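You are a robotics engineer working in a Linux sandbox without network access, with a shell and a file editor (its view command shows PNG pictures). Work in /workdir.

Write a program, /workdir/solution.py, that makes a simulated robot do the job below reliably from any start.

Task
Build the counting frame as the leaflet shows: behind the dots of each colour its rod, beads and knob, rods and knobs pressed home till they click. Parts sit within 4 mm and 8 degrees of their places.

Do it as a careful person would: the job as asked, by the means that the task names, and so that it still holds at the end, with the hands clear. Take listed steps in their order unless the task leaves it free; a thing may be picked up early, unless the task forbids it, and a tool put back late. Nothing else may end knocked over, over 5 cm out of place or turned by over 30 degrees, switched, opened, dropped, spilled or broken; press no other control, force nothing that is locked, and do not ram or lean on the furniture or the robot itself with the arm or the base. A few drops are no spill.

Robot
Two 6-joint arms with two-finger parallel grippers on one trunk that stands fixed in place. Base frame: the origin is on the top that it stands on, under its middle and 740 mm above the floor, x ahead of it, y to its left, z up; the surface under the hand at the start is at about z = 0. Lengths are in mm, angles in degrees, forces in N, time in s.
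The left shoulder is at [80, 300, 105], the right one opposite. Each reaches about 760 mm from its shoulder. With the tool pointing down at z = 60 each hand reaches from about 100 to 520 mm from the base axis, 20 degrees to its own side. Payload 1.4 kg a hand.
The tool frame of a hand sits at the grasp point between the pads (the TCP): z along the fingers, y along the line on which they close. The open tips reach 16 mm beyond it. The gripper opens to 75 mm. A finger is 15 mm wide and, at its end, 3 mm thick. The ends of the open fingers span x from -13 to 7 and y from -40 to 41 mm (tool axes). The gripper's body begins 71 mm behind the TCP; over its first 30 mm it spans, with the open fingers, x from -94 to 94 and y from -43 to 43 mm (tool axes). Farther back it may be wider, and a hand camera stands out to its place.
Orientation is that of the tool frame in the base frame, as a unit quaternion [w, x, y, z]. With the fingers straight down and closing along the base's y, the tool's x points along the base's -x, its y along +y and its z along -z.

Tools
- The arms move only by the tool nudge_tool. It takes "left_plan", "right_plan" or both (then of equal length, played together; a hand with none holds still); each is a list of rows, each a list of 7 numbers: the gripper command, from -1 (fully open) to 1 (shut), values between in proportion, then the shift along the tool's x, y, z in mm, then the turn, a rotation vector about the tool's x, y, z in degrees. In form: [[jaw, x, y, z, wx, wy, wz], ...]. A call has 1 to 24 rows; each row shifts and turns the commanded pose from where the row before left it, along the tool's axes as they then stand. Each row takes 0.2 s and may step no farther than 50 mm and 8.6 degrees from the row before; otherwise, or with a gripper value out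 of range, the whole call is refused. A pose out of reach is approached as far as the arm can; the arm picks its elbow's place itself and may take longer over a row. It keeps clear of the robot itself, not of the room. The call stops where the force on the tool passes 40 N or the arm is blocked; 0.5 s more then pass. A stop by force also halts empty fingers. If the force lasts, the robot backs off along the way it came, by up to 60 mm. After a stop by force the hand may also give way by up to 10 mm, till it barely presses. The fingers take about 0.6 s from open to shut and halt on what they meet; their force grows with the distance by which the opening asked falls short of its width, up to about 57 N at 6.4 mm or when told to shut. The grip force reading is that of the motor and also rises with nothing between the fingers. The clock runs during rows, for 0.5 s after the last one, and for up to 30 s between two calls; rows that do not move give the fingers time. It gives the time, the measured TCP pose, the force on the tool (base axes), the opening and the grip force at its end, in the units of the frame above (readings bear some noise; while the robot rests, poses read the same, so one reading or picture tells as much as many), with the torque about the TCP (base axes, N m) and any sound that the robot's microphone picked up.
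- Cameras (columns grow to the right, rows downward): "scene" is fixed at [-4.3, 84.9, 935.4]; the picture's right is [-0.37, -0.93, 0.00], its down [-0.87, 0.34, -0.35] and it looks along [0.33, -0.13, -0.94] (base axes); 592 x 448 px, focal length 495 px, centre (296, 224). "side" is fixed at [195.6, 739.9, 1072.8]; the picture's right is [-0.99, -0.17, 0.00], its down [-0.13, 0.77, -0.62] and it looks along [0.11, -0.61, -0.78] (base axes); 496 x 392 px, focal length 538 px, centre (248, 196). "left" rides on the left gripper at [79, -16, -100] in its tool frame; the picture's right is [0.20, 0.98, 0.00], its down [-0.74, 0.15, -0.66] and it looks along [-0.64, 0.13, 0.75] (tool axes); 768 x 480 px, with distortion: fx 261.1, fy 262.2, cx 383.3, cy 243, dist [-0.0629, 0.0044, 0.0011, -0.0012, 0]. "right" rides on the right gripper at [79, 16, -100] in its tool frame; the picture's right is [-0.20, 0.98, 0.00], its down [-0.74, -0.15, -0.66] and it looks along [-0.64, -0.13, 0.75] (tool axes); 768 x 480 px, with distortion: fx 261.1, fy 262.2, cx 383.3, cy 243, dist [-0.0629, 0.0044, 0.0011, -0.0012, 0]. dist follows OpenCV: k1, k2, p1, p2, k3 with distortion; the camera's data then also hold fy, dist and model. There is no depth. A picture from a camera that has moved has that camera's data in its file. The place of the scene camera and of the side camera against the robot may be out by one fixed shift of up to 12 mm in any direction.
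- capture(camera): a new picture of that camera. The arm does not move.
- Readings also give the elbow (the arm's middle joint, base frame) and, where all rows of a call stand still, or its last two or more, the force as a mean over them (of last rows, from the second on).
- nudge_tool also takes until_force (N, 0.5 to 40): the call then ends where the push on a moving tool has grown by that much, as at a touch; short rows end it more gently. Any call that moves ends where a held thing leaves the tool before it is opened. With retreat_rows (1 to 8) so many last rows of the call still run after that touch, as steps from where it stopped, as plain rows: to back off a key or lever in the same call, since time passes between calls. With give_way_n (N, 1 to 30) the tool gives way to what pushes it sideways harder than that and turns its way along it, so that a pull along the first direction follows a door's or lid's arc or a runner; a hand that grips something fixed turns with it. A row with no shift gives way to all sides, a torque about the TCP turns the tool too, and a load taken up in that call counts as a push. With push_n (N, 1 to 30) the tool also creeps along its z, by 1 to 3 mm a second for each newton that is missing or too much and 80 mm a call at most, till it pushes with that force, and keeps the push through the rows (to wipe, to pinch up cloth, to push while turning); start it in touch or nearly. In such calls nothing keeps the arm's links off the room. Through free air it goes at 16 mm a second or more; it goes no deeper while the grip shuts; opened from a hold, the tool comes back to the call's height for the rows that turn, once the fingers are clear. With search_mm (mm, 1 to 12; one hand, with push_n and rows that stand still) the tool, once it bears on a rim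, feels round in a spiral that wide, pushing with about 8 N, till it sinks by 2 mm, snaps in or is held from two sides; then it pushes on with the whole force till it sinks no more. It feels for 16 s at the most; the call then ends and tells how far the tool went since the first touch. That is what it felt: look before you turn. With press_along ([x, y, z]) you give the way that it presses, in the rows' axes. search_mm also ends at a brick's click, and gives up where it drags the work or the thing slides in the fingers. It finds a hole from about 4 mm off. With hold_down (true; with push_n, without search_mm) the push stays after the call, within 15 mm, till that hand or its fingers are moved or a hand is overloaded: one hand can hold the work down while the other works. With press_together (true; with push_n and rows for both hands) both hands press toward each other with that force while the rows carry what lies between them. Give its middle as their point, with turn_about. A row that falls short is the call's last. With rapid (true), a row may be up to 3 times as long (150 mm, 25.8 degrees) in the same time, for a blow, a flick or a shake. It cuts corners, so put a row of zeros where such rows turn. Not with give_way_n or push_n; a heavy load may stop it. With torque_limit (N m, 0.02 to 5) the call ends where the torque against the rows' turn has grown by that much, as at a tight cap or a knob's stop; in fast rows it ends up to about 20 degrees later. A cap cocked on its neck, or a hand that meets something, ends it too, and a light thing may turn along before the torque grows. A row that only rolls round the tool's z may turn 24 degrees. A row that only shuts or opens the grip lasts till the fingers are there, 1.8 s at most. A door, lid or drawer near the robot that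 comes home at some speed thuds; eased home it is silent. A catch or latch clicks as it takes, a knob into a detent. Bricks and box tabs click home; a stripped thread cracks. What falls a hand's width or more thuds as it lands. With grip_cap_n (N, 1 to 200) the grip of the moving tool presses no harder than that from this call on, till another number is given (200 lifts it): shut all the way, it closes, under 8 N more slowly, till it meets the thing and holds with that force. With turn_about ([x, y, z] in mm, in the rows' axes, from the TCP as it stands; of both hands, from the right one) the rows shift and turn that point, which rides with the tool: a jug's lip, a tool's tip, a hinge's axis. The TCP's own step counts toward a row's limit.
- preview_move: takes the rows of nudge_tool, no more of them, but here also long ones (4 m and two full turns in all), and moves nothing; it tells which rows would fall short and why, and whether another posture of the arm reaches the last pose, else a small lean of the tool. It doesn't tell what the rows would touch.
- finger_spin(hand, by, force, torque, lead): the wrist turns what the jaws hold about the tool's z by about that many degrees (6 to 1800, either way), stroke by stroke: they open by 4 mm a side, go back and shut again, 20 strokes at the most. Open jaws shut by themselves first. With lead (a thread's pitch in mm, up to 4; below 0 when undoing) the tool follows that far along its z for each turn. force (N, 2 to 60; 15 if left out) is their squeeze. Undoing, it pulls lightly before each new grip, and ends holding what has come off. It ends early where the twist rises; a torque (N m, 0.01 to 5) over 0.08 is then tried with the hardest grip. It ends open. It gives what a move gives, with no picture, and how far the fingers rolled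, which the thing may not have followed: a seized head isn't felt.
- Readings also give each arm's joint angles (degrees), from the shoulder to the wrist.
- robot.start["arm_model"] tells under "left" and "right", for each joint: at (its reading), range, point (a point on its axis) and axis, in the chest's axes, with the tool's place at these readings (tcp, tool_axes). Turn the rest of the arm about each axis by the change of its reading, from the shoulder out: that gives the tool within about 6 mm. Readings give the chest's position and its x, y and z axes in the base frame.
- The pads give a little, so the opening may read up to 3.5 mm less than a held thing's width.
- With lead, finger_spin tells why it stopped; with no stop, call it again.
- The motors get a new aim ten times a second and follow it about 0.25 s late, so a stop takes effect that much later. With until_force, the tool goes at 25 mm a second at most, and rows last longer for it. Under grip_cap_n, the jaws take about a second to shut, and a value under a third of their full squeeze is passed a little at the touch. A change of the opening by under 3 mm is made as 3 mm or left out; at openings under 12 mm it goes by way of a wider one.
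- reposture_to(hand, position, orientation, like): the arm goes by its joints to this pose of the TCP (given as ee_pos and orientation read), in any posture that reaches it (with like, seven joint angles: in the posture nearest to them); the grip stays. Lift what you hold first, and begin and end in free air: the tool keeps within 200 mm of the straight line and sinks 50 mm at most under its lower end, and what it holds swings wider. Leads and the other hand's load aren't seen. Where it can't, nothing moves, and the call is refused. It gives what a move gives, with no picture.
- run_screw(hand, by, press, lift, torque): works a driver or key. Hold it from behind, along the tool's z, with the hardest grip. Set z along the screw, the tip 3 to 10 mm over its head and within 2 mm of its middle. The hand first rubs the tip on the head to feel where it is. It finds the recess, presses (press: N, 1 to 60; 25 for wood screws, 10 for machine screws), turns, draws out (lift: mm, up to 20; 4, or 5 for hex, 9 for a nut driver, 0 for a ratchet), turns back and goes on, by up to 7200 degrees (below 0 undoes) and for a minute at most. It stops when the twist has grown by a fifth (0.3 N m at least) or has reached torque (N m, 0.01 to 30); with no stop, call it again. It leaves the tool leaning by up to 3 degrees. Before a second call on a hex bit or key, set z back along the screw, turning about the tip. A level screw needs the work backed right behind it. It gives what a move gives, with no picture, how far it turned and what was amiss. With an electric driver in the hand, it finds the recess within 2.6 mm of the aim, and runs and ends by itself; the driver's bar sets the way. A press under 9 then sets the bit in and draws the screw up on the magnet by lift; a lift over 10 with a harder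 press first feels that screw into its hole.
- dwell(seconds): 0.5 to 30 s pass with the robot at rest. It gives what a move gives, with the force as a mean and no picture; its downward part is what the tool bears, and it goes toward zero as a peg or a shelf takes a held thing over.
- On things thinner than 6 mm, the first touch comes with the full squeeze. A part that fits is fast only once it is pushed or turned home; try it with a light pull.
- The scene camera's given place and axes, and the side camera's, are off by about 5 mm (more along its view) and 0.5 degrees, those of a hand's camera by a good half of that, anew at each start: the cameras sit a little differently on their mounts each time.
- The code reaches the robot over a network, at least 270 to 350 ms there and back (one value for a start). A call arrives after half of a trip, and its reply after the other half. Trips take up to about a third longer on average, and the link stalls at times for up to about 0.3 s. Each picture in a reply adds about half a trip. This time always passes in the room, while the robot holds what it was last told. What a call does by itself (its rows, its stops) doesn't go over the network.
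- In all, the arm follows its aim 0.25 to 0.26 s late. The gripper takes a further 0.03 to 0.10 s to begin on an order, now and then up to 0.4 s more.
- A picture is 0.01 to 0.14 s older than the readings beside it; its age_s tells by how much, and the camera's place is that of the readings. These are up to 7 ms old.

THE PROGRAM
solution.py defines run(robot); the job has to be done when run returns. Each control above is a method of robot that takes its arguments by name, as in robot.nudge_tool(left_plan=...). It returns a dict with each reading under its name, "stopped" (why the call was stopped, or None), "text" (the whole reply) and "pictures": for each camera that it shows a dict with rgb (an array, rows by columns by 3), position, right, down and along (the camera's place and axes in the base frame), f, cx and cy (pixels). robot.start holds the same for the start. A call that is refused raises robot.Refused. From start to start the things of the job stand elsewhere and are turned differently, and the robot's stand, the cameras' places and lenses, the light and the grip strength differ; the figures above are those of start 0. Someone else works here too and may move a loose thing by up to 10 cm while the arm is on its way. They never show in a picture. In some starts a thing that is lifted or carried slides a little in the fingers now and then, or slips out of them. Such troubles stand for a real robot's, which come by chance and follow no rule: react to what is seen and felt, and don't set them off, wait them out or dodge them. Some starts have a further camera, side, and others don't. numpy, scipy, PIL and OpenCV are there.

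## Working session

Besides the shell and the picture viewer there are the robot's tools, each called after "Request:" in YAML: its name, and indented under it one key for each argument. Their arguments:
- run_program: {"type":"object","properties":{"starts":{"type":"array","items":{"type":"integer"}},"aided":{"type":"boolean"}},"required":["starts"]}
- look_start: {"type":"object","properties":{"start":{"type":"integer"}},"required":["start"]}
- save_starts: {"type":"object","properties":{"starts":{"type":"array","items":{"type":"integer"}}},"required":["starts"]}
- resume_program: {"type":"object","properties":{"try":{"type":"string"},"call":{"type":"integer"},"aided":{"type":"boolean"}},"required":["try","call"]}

Start 0 reads:
time_s: 0.0
left_ee_pos: [396.1, 295.2, 123.1]
left_orientation: [-0.005, -0.001, 1.0, -0.004]
left_force: [0.2, 0.3, -0.6]
left_moment: [0.01, -0.01, 0.02]
left_grip_width: 75.0
left_grasp_force: 0.1
left_joint angles: [0.5, 24.9, 0.0, 74.6, 81.0, 89.5, 0.6]
left_elbow: [190.9, 298.9, 344.9]
right_ee_pos: [391.9, -295.5, 127.1]
right_orientation: [-0.015, 0.0, 1.0, 0.004]
right_force: [-0.2, 0.9, -0.3]
right_moment: [0.03, -0.01, -0.01]
right_grip_width: 75.0
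right_grasp_force: 0.0
right_joint angles: [0.5, 25.0, 0.0, 73.8, 82.9, 89.5, 0.5]
right_elbow: [192.0, -299.1, 344.0]
chest position: [-0.0, -0.0, 105.0]
chest axes: [[1.0, 0.0, 0.0], [0.0, 1.0, 0.0], [0.0, 0.0, 1.0]]
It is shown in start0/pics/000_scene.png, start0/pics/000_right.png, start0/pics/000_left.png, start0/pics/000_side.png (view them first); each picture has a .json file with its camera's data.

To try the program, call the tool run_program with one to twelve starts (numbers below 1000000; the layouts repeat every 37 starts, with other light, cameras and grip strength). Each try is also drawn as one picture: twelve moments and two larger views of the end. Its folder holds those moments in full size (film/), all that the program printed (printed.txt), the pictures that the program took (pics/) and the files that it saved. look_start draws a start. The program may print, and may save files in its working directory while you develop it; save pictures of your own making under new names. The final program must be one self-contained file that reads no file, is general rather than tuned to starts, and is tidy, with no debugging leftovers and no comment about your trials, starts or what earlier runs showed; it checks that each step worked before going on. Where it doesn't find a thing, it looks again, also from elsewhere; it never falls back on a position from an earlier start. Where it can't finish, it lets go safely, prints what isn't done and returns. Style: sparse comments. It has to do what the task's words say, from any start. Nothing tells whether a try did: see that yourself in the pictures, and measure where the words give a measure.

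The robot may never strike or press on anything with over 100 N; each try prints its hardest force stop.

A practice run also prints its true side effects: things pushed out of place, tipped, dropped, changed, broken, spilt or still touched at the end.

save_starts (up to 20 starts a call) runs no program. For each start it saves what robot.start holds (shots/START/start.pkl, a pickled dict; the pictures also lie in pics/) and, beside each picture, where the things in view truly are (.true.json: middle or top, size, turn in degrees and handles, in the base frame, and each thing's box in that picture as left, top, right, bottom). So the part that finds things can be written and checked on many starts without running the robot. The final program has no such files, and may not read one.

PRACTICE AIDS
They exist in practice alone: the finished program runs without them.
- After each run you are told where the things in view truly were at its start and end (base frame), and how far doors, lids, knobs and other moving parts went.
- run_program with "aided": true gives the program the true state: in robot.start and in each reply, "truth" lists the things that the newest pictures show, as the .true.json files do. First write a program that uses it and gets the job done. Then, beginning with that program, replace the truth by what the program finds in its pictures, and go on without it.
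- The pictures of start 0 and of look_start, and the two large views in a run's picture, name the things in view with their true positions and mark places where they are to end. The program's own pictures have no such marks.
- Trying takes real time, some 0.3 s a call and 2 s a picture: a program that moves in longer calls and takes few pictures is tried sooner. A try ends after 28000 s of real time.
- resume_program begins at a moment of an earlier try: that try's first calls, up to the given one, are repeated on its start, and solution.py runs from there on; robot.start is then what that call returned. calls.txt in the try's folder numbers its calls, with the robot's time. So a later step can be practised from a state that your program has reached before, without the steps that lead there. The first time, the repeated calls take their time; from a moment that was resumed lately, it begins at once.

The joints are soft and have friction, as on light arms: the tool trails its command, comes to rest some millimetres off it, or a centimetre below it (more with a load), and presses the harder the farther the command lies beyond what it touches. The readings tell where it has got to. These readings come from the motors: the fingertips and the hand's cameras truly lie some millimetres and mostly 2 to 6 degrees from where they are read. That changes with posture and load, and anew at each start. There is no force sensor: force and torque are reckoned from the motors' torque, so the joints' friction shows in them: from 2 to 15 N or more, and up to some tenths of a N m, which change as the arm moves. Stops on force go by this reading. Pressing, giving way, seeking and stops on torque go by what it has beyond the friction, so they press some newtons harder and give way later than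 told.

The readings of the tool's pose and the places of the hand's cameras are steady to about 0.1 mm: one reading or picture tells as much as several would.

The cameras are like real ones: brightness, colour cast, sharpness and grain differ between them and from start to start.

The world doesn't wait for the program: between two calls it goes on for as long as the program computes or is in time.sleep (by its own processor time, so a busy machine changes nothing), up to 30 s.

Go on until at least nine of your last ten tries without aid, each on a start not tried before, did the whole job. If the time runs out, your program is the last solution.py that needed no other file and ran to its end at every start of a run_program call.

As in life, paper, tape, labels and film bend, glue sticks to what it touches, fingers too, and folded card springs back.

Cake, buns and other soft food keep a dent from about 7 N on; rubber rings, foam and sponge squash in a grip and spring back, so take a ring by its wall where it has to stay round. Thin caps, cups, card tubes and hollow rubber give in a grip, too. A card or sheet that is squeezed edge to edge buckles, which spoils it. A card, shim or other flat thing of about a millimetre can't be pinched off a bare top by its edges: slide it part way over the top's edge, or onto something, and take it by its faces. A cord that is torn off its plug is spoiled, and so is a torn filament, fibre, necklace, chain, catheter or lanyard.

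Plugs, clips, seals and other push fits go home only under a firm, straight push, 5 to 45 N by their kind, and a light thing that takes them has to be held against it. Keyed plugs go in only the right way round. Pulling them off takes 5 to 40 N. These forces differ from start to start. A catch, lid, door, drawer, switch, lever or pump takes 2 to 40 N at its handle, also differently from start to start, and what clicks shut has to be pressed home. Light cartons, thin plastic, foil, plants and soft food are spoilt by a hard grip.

```bash
cd /workdir; ls -laR . | head -50; cat start0/pics/*.json; nproc; free -g; python3 -c "import cv2, scipy, numpy, sys; print(cv2.__version__, scipy.__version__, numpy.__version__, sys.version)"
```

```text
.:
total 16
drwxr-xr-x  4 agent agent 4096 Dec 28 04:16 .
drwxr-xr-x 22 root  root  4096 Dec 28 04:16 ..
drwxr-xr-x  2 agent agent 4096 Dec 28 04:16 pics
drwxr-xr-x  3 agent agent 4096 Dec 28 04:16 start0

./pics:
total 8
drwxr-xr-x 2 agent agent 4096 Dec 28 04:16 .
drwxr-xr-x 4 agent agent 4096 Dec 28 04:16 ..

./start0:
total 12
drwxr-xr-x 3 agent agent 4096 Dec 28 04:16 .
drwxr-xr-x 4 agent agent 4096 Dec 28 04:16 ..
drwxr-xr-x 2 agent agent 4096 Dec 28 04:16 pics

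./start0/pics:
total 1548
drwxr-xr-x 2 agent agent   4096 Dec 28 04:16 .
drwxr-xr-x 3 agent agent   4096 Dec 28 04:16 ..
-rw-r--r-- 1 agent agent    274 Jan  1  1970 000_left.json
-rw-r--r-- 1 agent agent 442319 Jan  1  1970 000_left.png
-rw-r--r-- 1 agent agent    274 Jan  1  1970 000_right.json
-rw-r--r-- 1 agent agent 397534 Jan  1  1970 000_right.png
-rw-r--r-- 1 agent agent    193 Jan  1  1970 000_scene.json
-rw-r--r-- 1 agent agent 417596 Jan  1  1970 000_scene.png
-rw-r--r-- 1 agent agent    195 Jan  1  1970 000_side.json
-rw-r--r-- 1 agent agent 298386 Jan  1  1970 000_side.png
{"position": [319.8, 279.8, 225.2], "right": [-0.2038, 0.979, -0.0064], "down": [0.7444, 0.1592, 0.6485], "along": [0.6359, 0.1274, -0.7612], "f": 261.1, "cx": 383.3, "cy": 243.0, "fy": 262.2, "dist": [-0.0629, 0.0044, 0.0011, -0.0012, 0], "model": "radial", "age_s": 0.104}{"position": [314.9, -280.0, 229.2], "right": [0.204, 0.979, 0.0014], "down": [0.7573, -0.1587, 0.6334], "along": [0.6203, -0.1281, -0.7739], "f": 261.1, "cx": 383.3, "cy": 243.0, "fy": 262.2, "dist": [-0.0629, 0.0044, 0.0011, -0.0012, 0], "model": "radial", "age_s": 0.087}{"position": [-4.3, 84.9, 935.4], "right": [-0.3659, -0.9306, 0.0], "down": [-0.871, 0.3425, -0.3522], "along": [0.3278, -0.1289, -0.9359], "f": 495.1, "cx": 296.0, "cy": 224.0, "age_s": 0.088}{"position": [195.6, 739.9, 1072.8], "right": [-0.9853, -0.1706, 0.0], "down": [-0.1339, 0.7733, -0.6198], "along": [0.1057, -0.6107, -0.7848], "f": 538.5, "cx": 248.0, "cy": 196.0, "age_s": 0.1}2
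               total        used        free      shared  buff/cache   available
Mem:               3           0           3           0           0           3
Swap:              0           0           0
4.12.0 1.16.1 2.3.5 3.13.15 (main, Aug  5 2026, 12:25:43) [GCC 15.3.0]
```

View /workdir/start0/pics/000_scene.png

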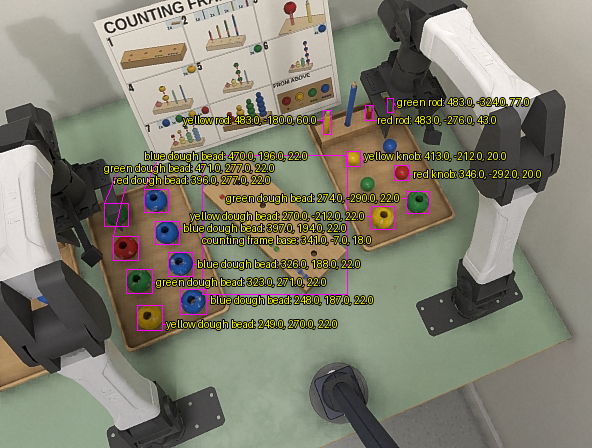

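View /workdir/start0/pics/000_right.png

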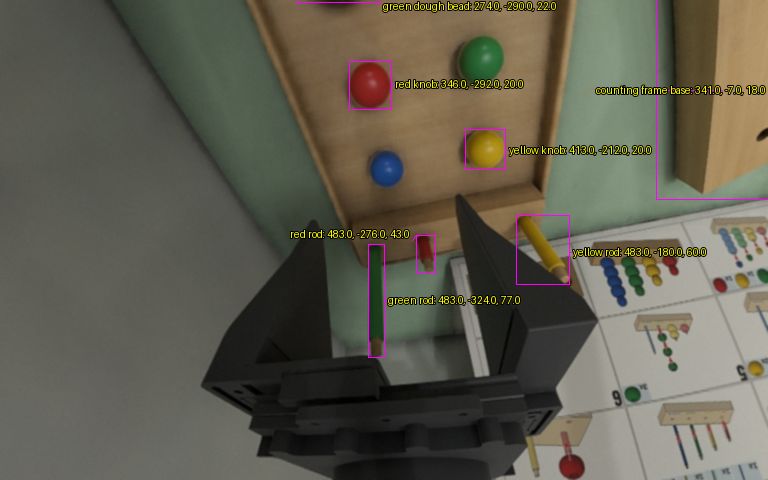

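View /workdir/start0/pics/000_left.png

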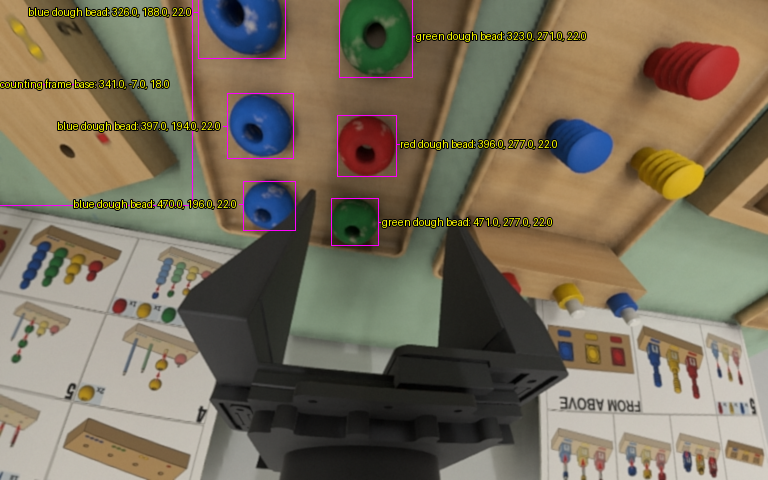

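View /workdir/start0/pics/000_side.png

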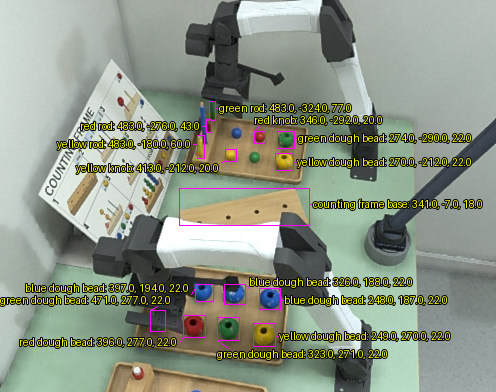

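Request:
save_starts:
  starts: [0,1,2,3,4,5,6,7,8,9,10,11,12,13,14,15,16,17,18,19]

```text
shots/0: start.pkl, pics/000_scene.true.json, pics/000_right.true.json, pics/000_left.true.json, pics/000_side.true.json
shots/1: start.pkl, pics/000_scene.true.json, pics/000_right.true.json, pics/000_left.true.json, pics/000_side.true.json
shots/2: start.pkl, pics/000_scene.true.json, pics/000_right.true.json, pics/000_left.true.json, pics/000_side.true.json
shots/3: start.pkl, pics/000_scene.true.json, pics/000_right.true.json, pics/000_left.true.json, pics/000_side.true.json
shots/4: start.pkl, pics/000_scene.true.json, pics/000_right.true.json, pics/000_left.true.json, pics/000_side.true.json
shots/5: start.pkl, pics/000_scene.true.json, pics/000_right.true.json, pics/000_left.true.json, pics/000_side.true.json
shots/6: start.pkl, pics/000_scene.true.json, pics/000_right.true.json, pics/000_left.true.json, pics/000_side.true.json
shots/7: start.pkl, pics/000_scene.true.json, pics/000_right.true.json, pics/000_left.true.json, pics/000_side.true.json
shots/8: start.pkl, pics/000_scene.true.json, pics/000_right.true.json, pics/000_left.true.json, pics/000_side.true.json
shots/9: start.pkl, pics/000_scene.true.json, pics/000_right.true.json, pics/000_left.true.json, pics/000_side.true.json
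shots/10: start.pkl, pics/000_scene.true.json, pics/000_right.true.json, pics/000_left.true.json, pics/000_side.true.json
shots/11: start.pkl, pics/000_scene.true.json, pics/000_right.true.json, pics/000_left.true.json, pics/000_side.true.json
shots/12: start.pkl, pics/000_scene.true.json, pics/000_right.true.json, pics/000_left.true.json, pics/000_side.true.json
shots/13: start.pkl, pics/000_scene.true.json, pics/000_right.true.json, pics/000_left.true.json, pics/000_side.true.json
shots/14: start.pkl, pics/000_scene.true.json, pics/000_right.true.json, pics/000_left.true.json, pics/000_side.true.json
shots/15: start.pkl, pics/000_scene.true.json, pics/000_right.true.json, pics/000_left.true.json, pics/000_side.true.json
shots/16: start.pkl, pics/000_scene.true.json, pics/000_right.true.json, pics/000_left.true.json, pics/000_side.true.json
shots/17: start.pkl, pics/000_scene.true.json, pics/000_right.true.json, pics/000_left.true.json, pics/000_side.true.json
shots/18: start.pkl, pics/000_scene.true.json, pics/000_right.true.json, pics/000_left.true.json, pics/000_side.true.json
shots/19: start.pkl, pics/000_scene.true.json, pics/000_right.true.json, pics/000_left.true.json, pics/000_side.true.json
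```

Request:
save_starts:
  starts: [20,21,22,23,24,25,26,27,28,29,30,31,32,33,34,35,36]

```text
shots/20: start.pkl, pics/000_scene.true.json, pics/000_right.true.json, pics/000_left.true.json, pics/000_side.true.json
shots/21: start.pkl, pics/000_scene.true.json, pics/000_right.true.json, pics/000_left.true.json, pics/000_side.true.json
shots/22: start.pkl, pics/000_scene.true.json, pics/000_right.true.json, pics/000_left.true.json, pics/000_side.true.json
start 23: the simulator could not run this start; take another
shots/24: start.pkl, pics/000_scene.true.json, pics/000_right.true.json, pics/000_left.true.json, pics/000_side.true.json
shots/25: start.pkl, pics/000_scene.true.json, pics/000_right.true.json, pics/000_left.true.json, pics/000_side.true.json
shots/26: start.pkl, pics/000_scene.true.json, pics/000_right.true.json, pics/000_left.true.json, pics/000_side.true.json
shots/27: start.pkl, pics/000_scene.true.json, pics/000_right.true.json, pics/000_left.true.json, pics/000_side.true.json
shots/28: start.pkl, pics/000_scene.true.json, pics/000_right.true.json, pics/000_left.true.json, pics/000_side.true.json
shots/29: start.pkl, pics/000_scene.true.json, pics/000_right.true.json, pics/000_left.true.json, pics/000_side.true.json
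shots/30: start.pkl, pics/000_scene.true.json, pics/000_right.true.json, pics/000_left.true.json, pics/000_side.true.json
shots/31: start.pkl, pics/000_scene.true.json, pics/000_right.true.json, pics/000_left.true.json, pics/000_side.true.json
shots/32: start.pkl, pics/000_scene.true.json, pics/000_right.true.json, pics/000_left.true.json, pics/000_side.true.json
shots/33: start.pkl, pics/000_scene.true.json, pics/000_right.true.json, pics/000_left.true.json, pics/000_side.true.json
shots/34: start.pkl, pics/000_scene.true.json, pics/000_right.true.json, pics/000_left.true.json, pics/000_side.true.json
shots/35: start.pkl, pics/000_scene.true.json, pics/000_right.true.json, pics/000_left.true.json, pics/000_side.true.json
shots/36: start.pkl, pics/000_scene.true.json, pics/000_right.true.json, pics/000_left.true.json, pics/000_side.true.json
```

```bash
cd /workdir; ls -R shots/0; cat shots/0/pics/000_scene.true.json; echo; python3 -c "
import pickle
s=pickle.load(open('shots/0/start.pkl','rb'))
for k,v in s.items():
    if k=='pictures':
        for c,p in v.items(): print(c,{a:(b if a!='rgb' else b.shape) for a,b in p.items()})
    else: print(repr(k),v)
"
```

```text
shots/0:
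pics
start.pkl

shots/0/pics:
000_left.json
000_left.png
000_left.true.json
000_right.json
000_right.png
000_right.true.json
000_scene.json
000_scene.png
000_scene.true.json
000_side.json
000_side.png
000_side.true.json
{"time_s": 0.0, "things": [{"name": "counting frame base", "centre": [341.0, -7.0, 18.0], "size": [290.0, 110.0, 36.0], "yaw": -156.0, "tilt": 0, "foot_top_z": [0.0, 36.0], "box": [202, 155, 347, 294]}, {"name": "red dough bead", "centre": [396.0, 277.0, 22.0], "size": [45.0, 45.0, 34.0], "yaw": 92.0, "tilt": 0, "foot_top_z": [5.0, 39.0], "box": [113, 236, 138, 260]}, {"name": "yellow dough bead", "centre": [270.0, -212.0, 22.0], "size": [45.0, 45.0, 34.0], "yaw": 137.0, "tilt": 0, "foot_top_z": [5.0, 39.0], "box": [371, 206, 394, 229]}, {"name": "yellow dough bead", "centre": [249.0, 270.0, 22.0], "size": [45.0, 45.0, 34.0], "yaw": -80.0, "tilt": 0, "foot_top_z": [5.0, 39.0], "box": [137, 305, 162, 330]}, {"name": "green dough bead", "centre": [323.0, 271.0, 22.0], "size": [45.0, 45.0, 34.0], "yaw": -174.0, "tilt": 0, "foot_top_z": [5.0, 39.0], "box": [126, 269, 152, 293]}, {"name": "green dough bead", "centre": [471.0, 277.0, 22.0], "size": [45.0, 45.0, 34.0], "yaw": -33.0, "tilt": 0, "foot_top_z": [5.0, 39.0], "box": [104, 203, 128, 226]}, {"name": "green dough bead", "centre": [274.0, -290.0, 22.0], "size": [45.0, 45.0, 34.0], "yaw": 106.0, "tilt": 0, "foot_top_z": [5.0, 39.0], "box": [406, 191, 429, 213]}, {"name": "blue dough bead", "centre": [248.0, 187.0, 22.0], "size": [45.0, 45.0, 34.0], "yaw": -127.0, "tilt": 0, "foot_top_z": [5.0, 39.0], "box": [180, 289, 206, 314]}, {"name": "blue dough bead", "centre": [326.0, 188.0, 22.0], "size": [45.0, 45.0, 34.0], "yaw": 14.0, "tilt": 0, "foot_top_z": [5.0, 39.0], "box": [168, 252, 193, 276]}, {"name": "blue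 dough bead", "centre": [470.0, 196.0, 22.0], "size": [45.0, 45.0, 34.0], "yaw": 155.0, "tilt": 0, "foot_top_z": [5.0, 39.0], "box": [144, 189, 168, 212]}, {"name": "blue dough bead", "centre": [397.0, 194.0, 22.0], "size": [45.0, 45.0, 34.0], "yaw": -64.0, "tilt": 0, "foot_top_z": [5.0, 39.0], "box": [155, 221, 179, 244]}, {"name": "red rod", "centre": [483.0, -276.0, 43.0], "size": [12.0, 12.0, 67.0], "yaw": -90.0, "tilt": 0, "foot_top_z": [9.0, 76.0], "box": [365, 105, 373, 120]}, {"name": "red knob", "centre": [346.0, -292.0, 20.0], "size": [29.0, 29.0, 29.0], "yaw": -90.0, "tilt": 0, "foot_top_z": [5.0, 34.0], "box": [394, 165, 409, 180]}, {"name": "yellow rod", "centre": [483.0, -180.0, 60.0], "size": [12.0, 12.0, 101.0], "yaw": -90.0, "tilt": 0, "foot_top_z": [9.0, 110.0], "box": [323, 110, 331, 134]}, {"name": "yellow knob", "centre": [413.0, -212.0, 20.0], "size": [29.0, 29.0, 29.0], "yaw": -90.0, "tilt": 0, "foot_top_z": [5.0, 34.0], "box": [346, 151, 360, 166]}, {"name": "green rod", "centre": [483.0, -324.0, 77.0], "size": [12.0, 12.0, 135.0], "yaw": -90.0, "tilt": 0, "foot_top_z": [9.0, 144.0], "box": [387, 98, 393, 112]}]}
'stopped' None
'text' time_s: 0.0
left_ee_pos: [396.1, 295.2, 123.1]
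left_orientation: [-0.005, -0.001, 1.0, -0.004]
left_force: [0.2, 0.3, -0.6]
left_moment: [0.01, -0.01, 0.02]
left_grip_width: 75.0
left_grasp_force: 0.1
left_joint angles: [0.5, 24.9, 0.0, 74.6, 81.0, 89.5, 0.6]
left_elbow: [190.9, 298.9, 344.9]
right_ee_pos: [391.9, -295.5, 127.1]
right_orientation: [-0.015, 0.0, 1.0, 0.004]
right_force: [-0.2, 0.9, -0.3]
right_moment: [0.03, -0.01, -0.01]
right_grip_width: 75.0
right_grasp_force: 0.0
right_joint angles: [0.5, 25.0, 0.0, 73.8, 82.9, 89.5, 0.5]
right_elbow: [192.0, -299.1, 344.0]
chest position: [-0.0, -0.0, 105.0]
chest axes: [[1.0, 0.0, 0.0], [0.0, 1.0, 0.0], [0.0, 0.0, 1.0]]
'time_s' 0.0
'left_ee_pos' [396.1, 295.2, 123.1]
'left_orientation' [-0.005, -0.001, 1.0, -0.004]
'left_force' [0.2, 0.3, -0.6]
'left_moment' [0.01, -0.01, 0.02]
'left_grip_width' 75.0
'left_grasp_force' 0.1
'left_joint angles' [0.5, 24.9, 0.0, 74.6, 81.0, 89.5, 0.6]
'left_elbow' [190.9, 298.9, 344.9]
'right_ee_pos' [391.9, -295.5, 127.1]
'right_orientation' [-0.015, 0.0, 1.0, 0.004]
'right_force' [-0.2, 0.9, -0.3]
'right_moment' [0.03, -0.01, -0.01]
'right_grip_width' 75.0
'right_grasp_force' 0.0
'right_joint angles' [0.5, 25.0, 0.0, 73.8, 82.9, 89.5, 0.5]
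'right_elbow' [192.0, -299.1, 344.0]
'chest position' [-0.0, -0.0, 105.0]
'chest axes' [[1.0, 0.0, 0.0], [0.0, 1.0, 0.0], [0.0, 0.0, 1.0]]
scene {'position': array([ -4.3,  84.9, 935.4]), 'right': array([-0.3659, -0.9306,  0.    ]), 'down': array([-0.871 ,  0.3425, -0.3522]), 'along': array([ 0.3278, -0.1289, -0.9359]), 'f': 495.1, 'cx': 296.0, 'cy': 224.0, 'age_s': 0.088, 'rgb': (448, 592, 3)}
right {'position': array([ 314.9, -280. ,  229.2]), 'right': array([0.204 , 0.979 , 0.0014]), 'down': array([ 0.7573, -0.1587,  0.6334]), 'along': array([ 0.6203, -0.1281, -0.7739]), 'f': 261.1, 'cx': 383.3, 'cy': 243.0, 'fy': 262.2, 'dist': array([-0.0629,  0.0044,  0.0011, -0.0012,  0.    ]), 'model': 'radial', 'age_s': 0.087, 'rgb': (480, 768, 3)}
left {'position': array([319.8, 279.8, 225.2]), 'right': array([-0.2038,  0.979 , -0.0064]), 'down': array([0.7444, 0.1592, 0.6485]), 'along': array([ 0.6359,  0.1274, -0.7612]), 'f': 261.1, 'cx': 383.3, 'cy': 243.0, 'fy': 262.2, 'dist': array([-0.0629,  0.0044,  0.0011, -0.0012,  0.    ]), 'model': 'radial', 'age_s': 0.104, 'rgb': (480, 768, 3)}
side {'position': array([ 195.6,  739.9, 1072.8]), 'right': array([-0.9853, -0.1706,  0.    ]), 'down': array([-0.1339,  0.7733, -0.6198]), 'along': array([ 0.1057, -0.6107, -0.7848]), 'f': 538.5, 'cx': 248.0, 'cy': 196.0, 'age_s': 0.1, 'rgb': (392, 496, 3)}
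'arm_model' {'left': {'at': [0.5, 24.89, 0.0, 74.65, 81.01, 89.53, 0.56], 'range': [[-148.0, 173.0], [-88.0, 118.0], [0.0, 0.0], [2.0, 175.0], [-88.0, 88.0], [2.0, 178.0], [-118.0, 118.0]], 'point': [[60.0, 300.0, -40.9], [80.0, 299.8, 0.0], [80.0, 299.8, 0.0], [191.1, 298.8, 239.5], [442.7, 296.6, 258.1], [481.4, 296.3, 183.7], [441.6, 296.4, 148.8]], 'axis': [[0.0, 0.0, -1.0], [0.0088, 1.0, 0.0], [0.0, 0.0, 0.0], [0.0088, 1.0, 0.0], [0.0088, 1.0, 0.0], [0.9999, -0.0088, -0.0097], [0.0097, 0.0082, 0.9999]], 'slides': [False, False, False, False, False, False, False], 'tcp': [396.3, 295.2, 18.2], 'tool_axes': [[-1.0, -0.001, 0.0098], [-0.001, 1.0, -0.0081], [-0.0097, -0.0082, -0.9999]]}, 'right': {'at': [0.46, 25.05, 0.0, 73.76, 82.9, 89.53, 0.49], 'range': [[-148.0, 173.0], [-88.0, 118.0], [0.0, 0.0], [2.0, 175.0], [-88.0, 88.0], [2.0, 178.0], [-118.0, 118.0]], 'point': [[60.0, -300.0, -40.9], [80.0, -299.8, 0.0], [80.0, -299.8, 0.0], [191.8, -298.9, 239.2], [443.0, -296.9, 261.0], [480.3, -296.6, 185.9], [439.8, -296.6, 151.8]], 'axis': [[0.0, 0.0, 1.0], [-0.0081, 1.0, 0.0], [0.0, 0.0, 0.0], [-0.0081, 1.0, 0.0], [-0.0081, 1.0, 0.0], [-0.9995, -0.0081, 0.0297], [-0.0298, 0.008, -0.9995]], 'slides': [False, False, False, False, False, False, False], 'tcp': [391.9, -295.6, 22.1], 'tool_axes': [[-0.9996, 0.0006, 0.0298], [0.0008, 1.0, 0.008], [-0.0298, 0.008, -0.9995]]}}
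```

```bash
cd /workdir; mkdir -p v; cat > mont.py <<'E'
import pickle,cv2,numpy as np,sys,os
def load(s): return pickle.load(open(f'shots/{s}/start.pkl','rb'))
S=[s for s in range(37) if os.path.exists(f'shots/{s}/start.pkl')]
if __name__=='__main__':
  for g in range(0,len(S),9):
    ims=[]
    for s in S[g:g+9]:
        p=load(s)['pictures']
        im=p['scene']['rgb'][...,::-1].copy()
        print(s,[(k,v['rgb'].shape[:2],round(v['f'])) for k,v in p.items()],p['scene']['position'])
        im=cv2.resize(im,(592,448))
        cv2.putText(im,str(s),(5,25),0,0.9,(0,0,255),2)
        ims.append(im)
    while len(ims)<9: ims.append(ims[0]*0)
    cv2.imwrite(f'v/m{g//9}.png',np.vstack([np.hstack(ims[i:i+3]) for i in (0,3,6)]))
E
python3 mont.py; python3 -c "
import cv2
im=cv2.imread('shots/0/pics/000_scene.png'); cv2.imwrite('v/a.png',cv2.resize(im[0:360,70:480],None,fx=3.5,fy=3.5,interpolation=cv2.INTER_CUBIC))"
```

```text
0 [('scene', (448, 592), 495), ('right', (480, 768), 261), ('left', (480, 768), 261), ('side', (392, 496), 538)] [ -4.3  84.9 935.4]
1 [('scene', (448, 592), 563), ('right', (480, 768), 261), ('left', (480, 768), 261), ('side', (392, 496), 538)] [ -5.5  22.6 924.6]
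2 [('scene', (448, 592), 523), ('right', (480, 768), 261), ('left', (480, 768), 261), ('side', (392, 496), 538)] [-47.3  25.7 958.4]
3 [('scene', (448, 592), 524), ('right', (480, 768), 261), ('left', (480, 768), 261), ('side', (392, 496), 538)] [ 229.7   30.5 1018. ]
4 [('scene', (448, 592), 538), ('right', (480, 768), 261), ('left', (480, 768), 261), ('side', (392, 496), 538)] [  32.8   42.4 1030.1]
5 [('scene', (448, 592), 472), ('right', (480, 768), 261), ('left', (480, 768), 261), ('side', (392, 496), 464)] [ 377.5 -202.6 1106. ]
6 [('scene', (448, 592), 502), ('right', (480, 768), 261), ('left', (480, 768), 261), ('side', (392, 496), 538)] [  28.6   62.1 1068.1]
7 [('scene', (448, 592), 497), ('right', (480, 768), 261), ('left', (480, 768), 261), ('side', (392, 496), 538)] [ 135.4   79.7 1022.9]
8 [('scene', (448, 592), 413), ('right', (480, 768), 261), ('left', (480, 768), 261), ('side', (392, 496), 538)] [ 124.2  -67.3 1023.1]
9 [('scene', (448, 592), 604), ('right', (480, 768), 261), ('left', (480, 768), 261), ('side', (392, 496), 538)] [ 468.2  106.5 1054. ]
10 [('scene', (448, 592), 436), ('right', (480, 768), 261), ('left', (480, 768), 261), ('side', (392, 496), 468)] [ 211.5 -414.6  999.8]
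11 [('scene', (448, 592), 288), ('right', (480, 768), 261), ('left', (480, 768), 261), ('side', (392, 496), 538)] [-88.9 -29.  617.4]
12 [('scene', (448, 592), 615), ('right', (480, 768), 261), ('left', (480, 768), 261), ('side', (392, 496), 525)] [ 279.9 -424.3 1376.7]
13 [('scene', (448, 592), 397), ('right', (480, 768), 261), ('left', (480, 768), 261), ('side', (392, 496), 538)] [-11.4  88.4 990.9]
14 [('scene', (448, 592), 444), ('right', (480, 768), 261), ('left', (480, 768), 261), ('side', (392, 496), 538)] [  84.8   82.7 1026.4]
15 [('scene', (448, 592), 540), ('right', (480, 768), 261), ('left', (480, 768), 261), ('side', (392, 496), 538)] [ 152.4   72.4 1008.9]
16 [('scene', (448, 592), 410), ('right', (480, 768), 261), ('left', (480, 768), 261), ('side', (392, 496), 538)] [  65.7   75.  1004.7]
17 [('scene', (448, 592), 468), ('right', (480, 768), 261), ('left', (480, 768), 261), ('side', (392, 496), 439)] [ 170.8   57.9 1006.7]
18 [('scene', (448, 592), 453), ('right', (480, 768), 261), ('left', (480, 768), 261), ('side', (392, 496), 538)] [ 92.7  83.  990.4]
19 [('scene', (448, 592), 546), ('right', (480, 768), 261), ('left', (480, 768), 261), ('side', (392, 496), 538)] [ 133.2  -27.3 1023.4]
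20 [('scene', (448, 592), 459), ('right', (480, 768), 261), ('left', (480, 768), 261), ('side', (392, 496), 415)] [ 126.7   31.1 1017. ]
21 [('scene', (448, 592), 459), ('right', (480, 768), 261), ('left', (480, 768), 261), ('side', (392, 496), 460)] [   6.  -299.5 1112.9]
22 [('scene', (448, 592), 615), ('right', (480, 768), 261), ('left', (480, 768), 261), ('side', (392, 496), 505)] [ -71.5 -378.9 1365.7]
24 [('scene', (448, 592), 470), ('right', (480, 768), 261), ('left', (480, 768), 261), ('side', (392, 496), 538)] [  97.9   66.  1026.8]
25 [('scene', (448, 592), 438), ('right', (480, 768), 261), ('left', (480, 768), 261), ('side', (392, 496), 538)] [ 215.6   22.5 1017.7]
26 [('scene', (448, 592), 460), ('right', (480, 768), 261), ('left', (480, 768), 261), ('side', (392, 496), 538)] [-49.9  84.6 976.1]
27 [('scene', (448, 592), 610), ('right', (480, 768), 261), ('left', (480, 768), 261), ('side', (392, 496), 496)] [ 285.8 -356.9 1388.8]
28 [('scene', (448, 592), 390), ('right', (480, 768), 261), ('left', (480, 768), 261), ('side', (392, 496), 516)] [ 320.7 -329.4 1059.1]
29 [('scene', (448, 592), 516), ('right', (480, 768), 261), ('left', (480, 768), 261), ('side', (392, 496), 538)] [ 25.7  62.2 986.6]
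30 [('scene', (448, 592), 553), ('right', (480, 768), 261), ('left', (480, 768), 261), ('side', (392, 496), 447)] [ 378.7 -348.2 1385.3]
31 [('scene', (448, 592), 506), ('right', (480, 768), 261), ('left', (480, 768), 261), ('side', (392, 496), 538)] [  52.   134.8 1013.7]
32 [('scene', (448, 592), 490), ('right', (480, 768), 261), ('left', (480, 768), 261), ('side', (392, 496), 538)] [ 36.7 116.8 964. ]
33 [('scene', (448, 592), 502), ('right', (480, 768), 261), ('left', (480, 768), 261), ('side', (392, 496), 523)] [ 336.5 -172.3 1117.5]
34 [('scene', (448, 592), 606), ('right', (480, 768), 261), ('left', (480, 768), 261), ('side', (392, 496), 427)] [ 439.  -418.2 1345.6]
35 [('scene', (448, 592), 508), ('right', (480, 768), 261), ('left', (480, 768), 261), ('side', (392, 496), 538)] [  2.8  47.1 992. ]
36 [('scene', (448, 592), 416), ('right', (480, 768), 261), ('left', (480, 768), 261), ('side', (392, 496), 483)] [ 274.1 -371.5 1036.2]
```

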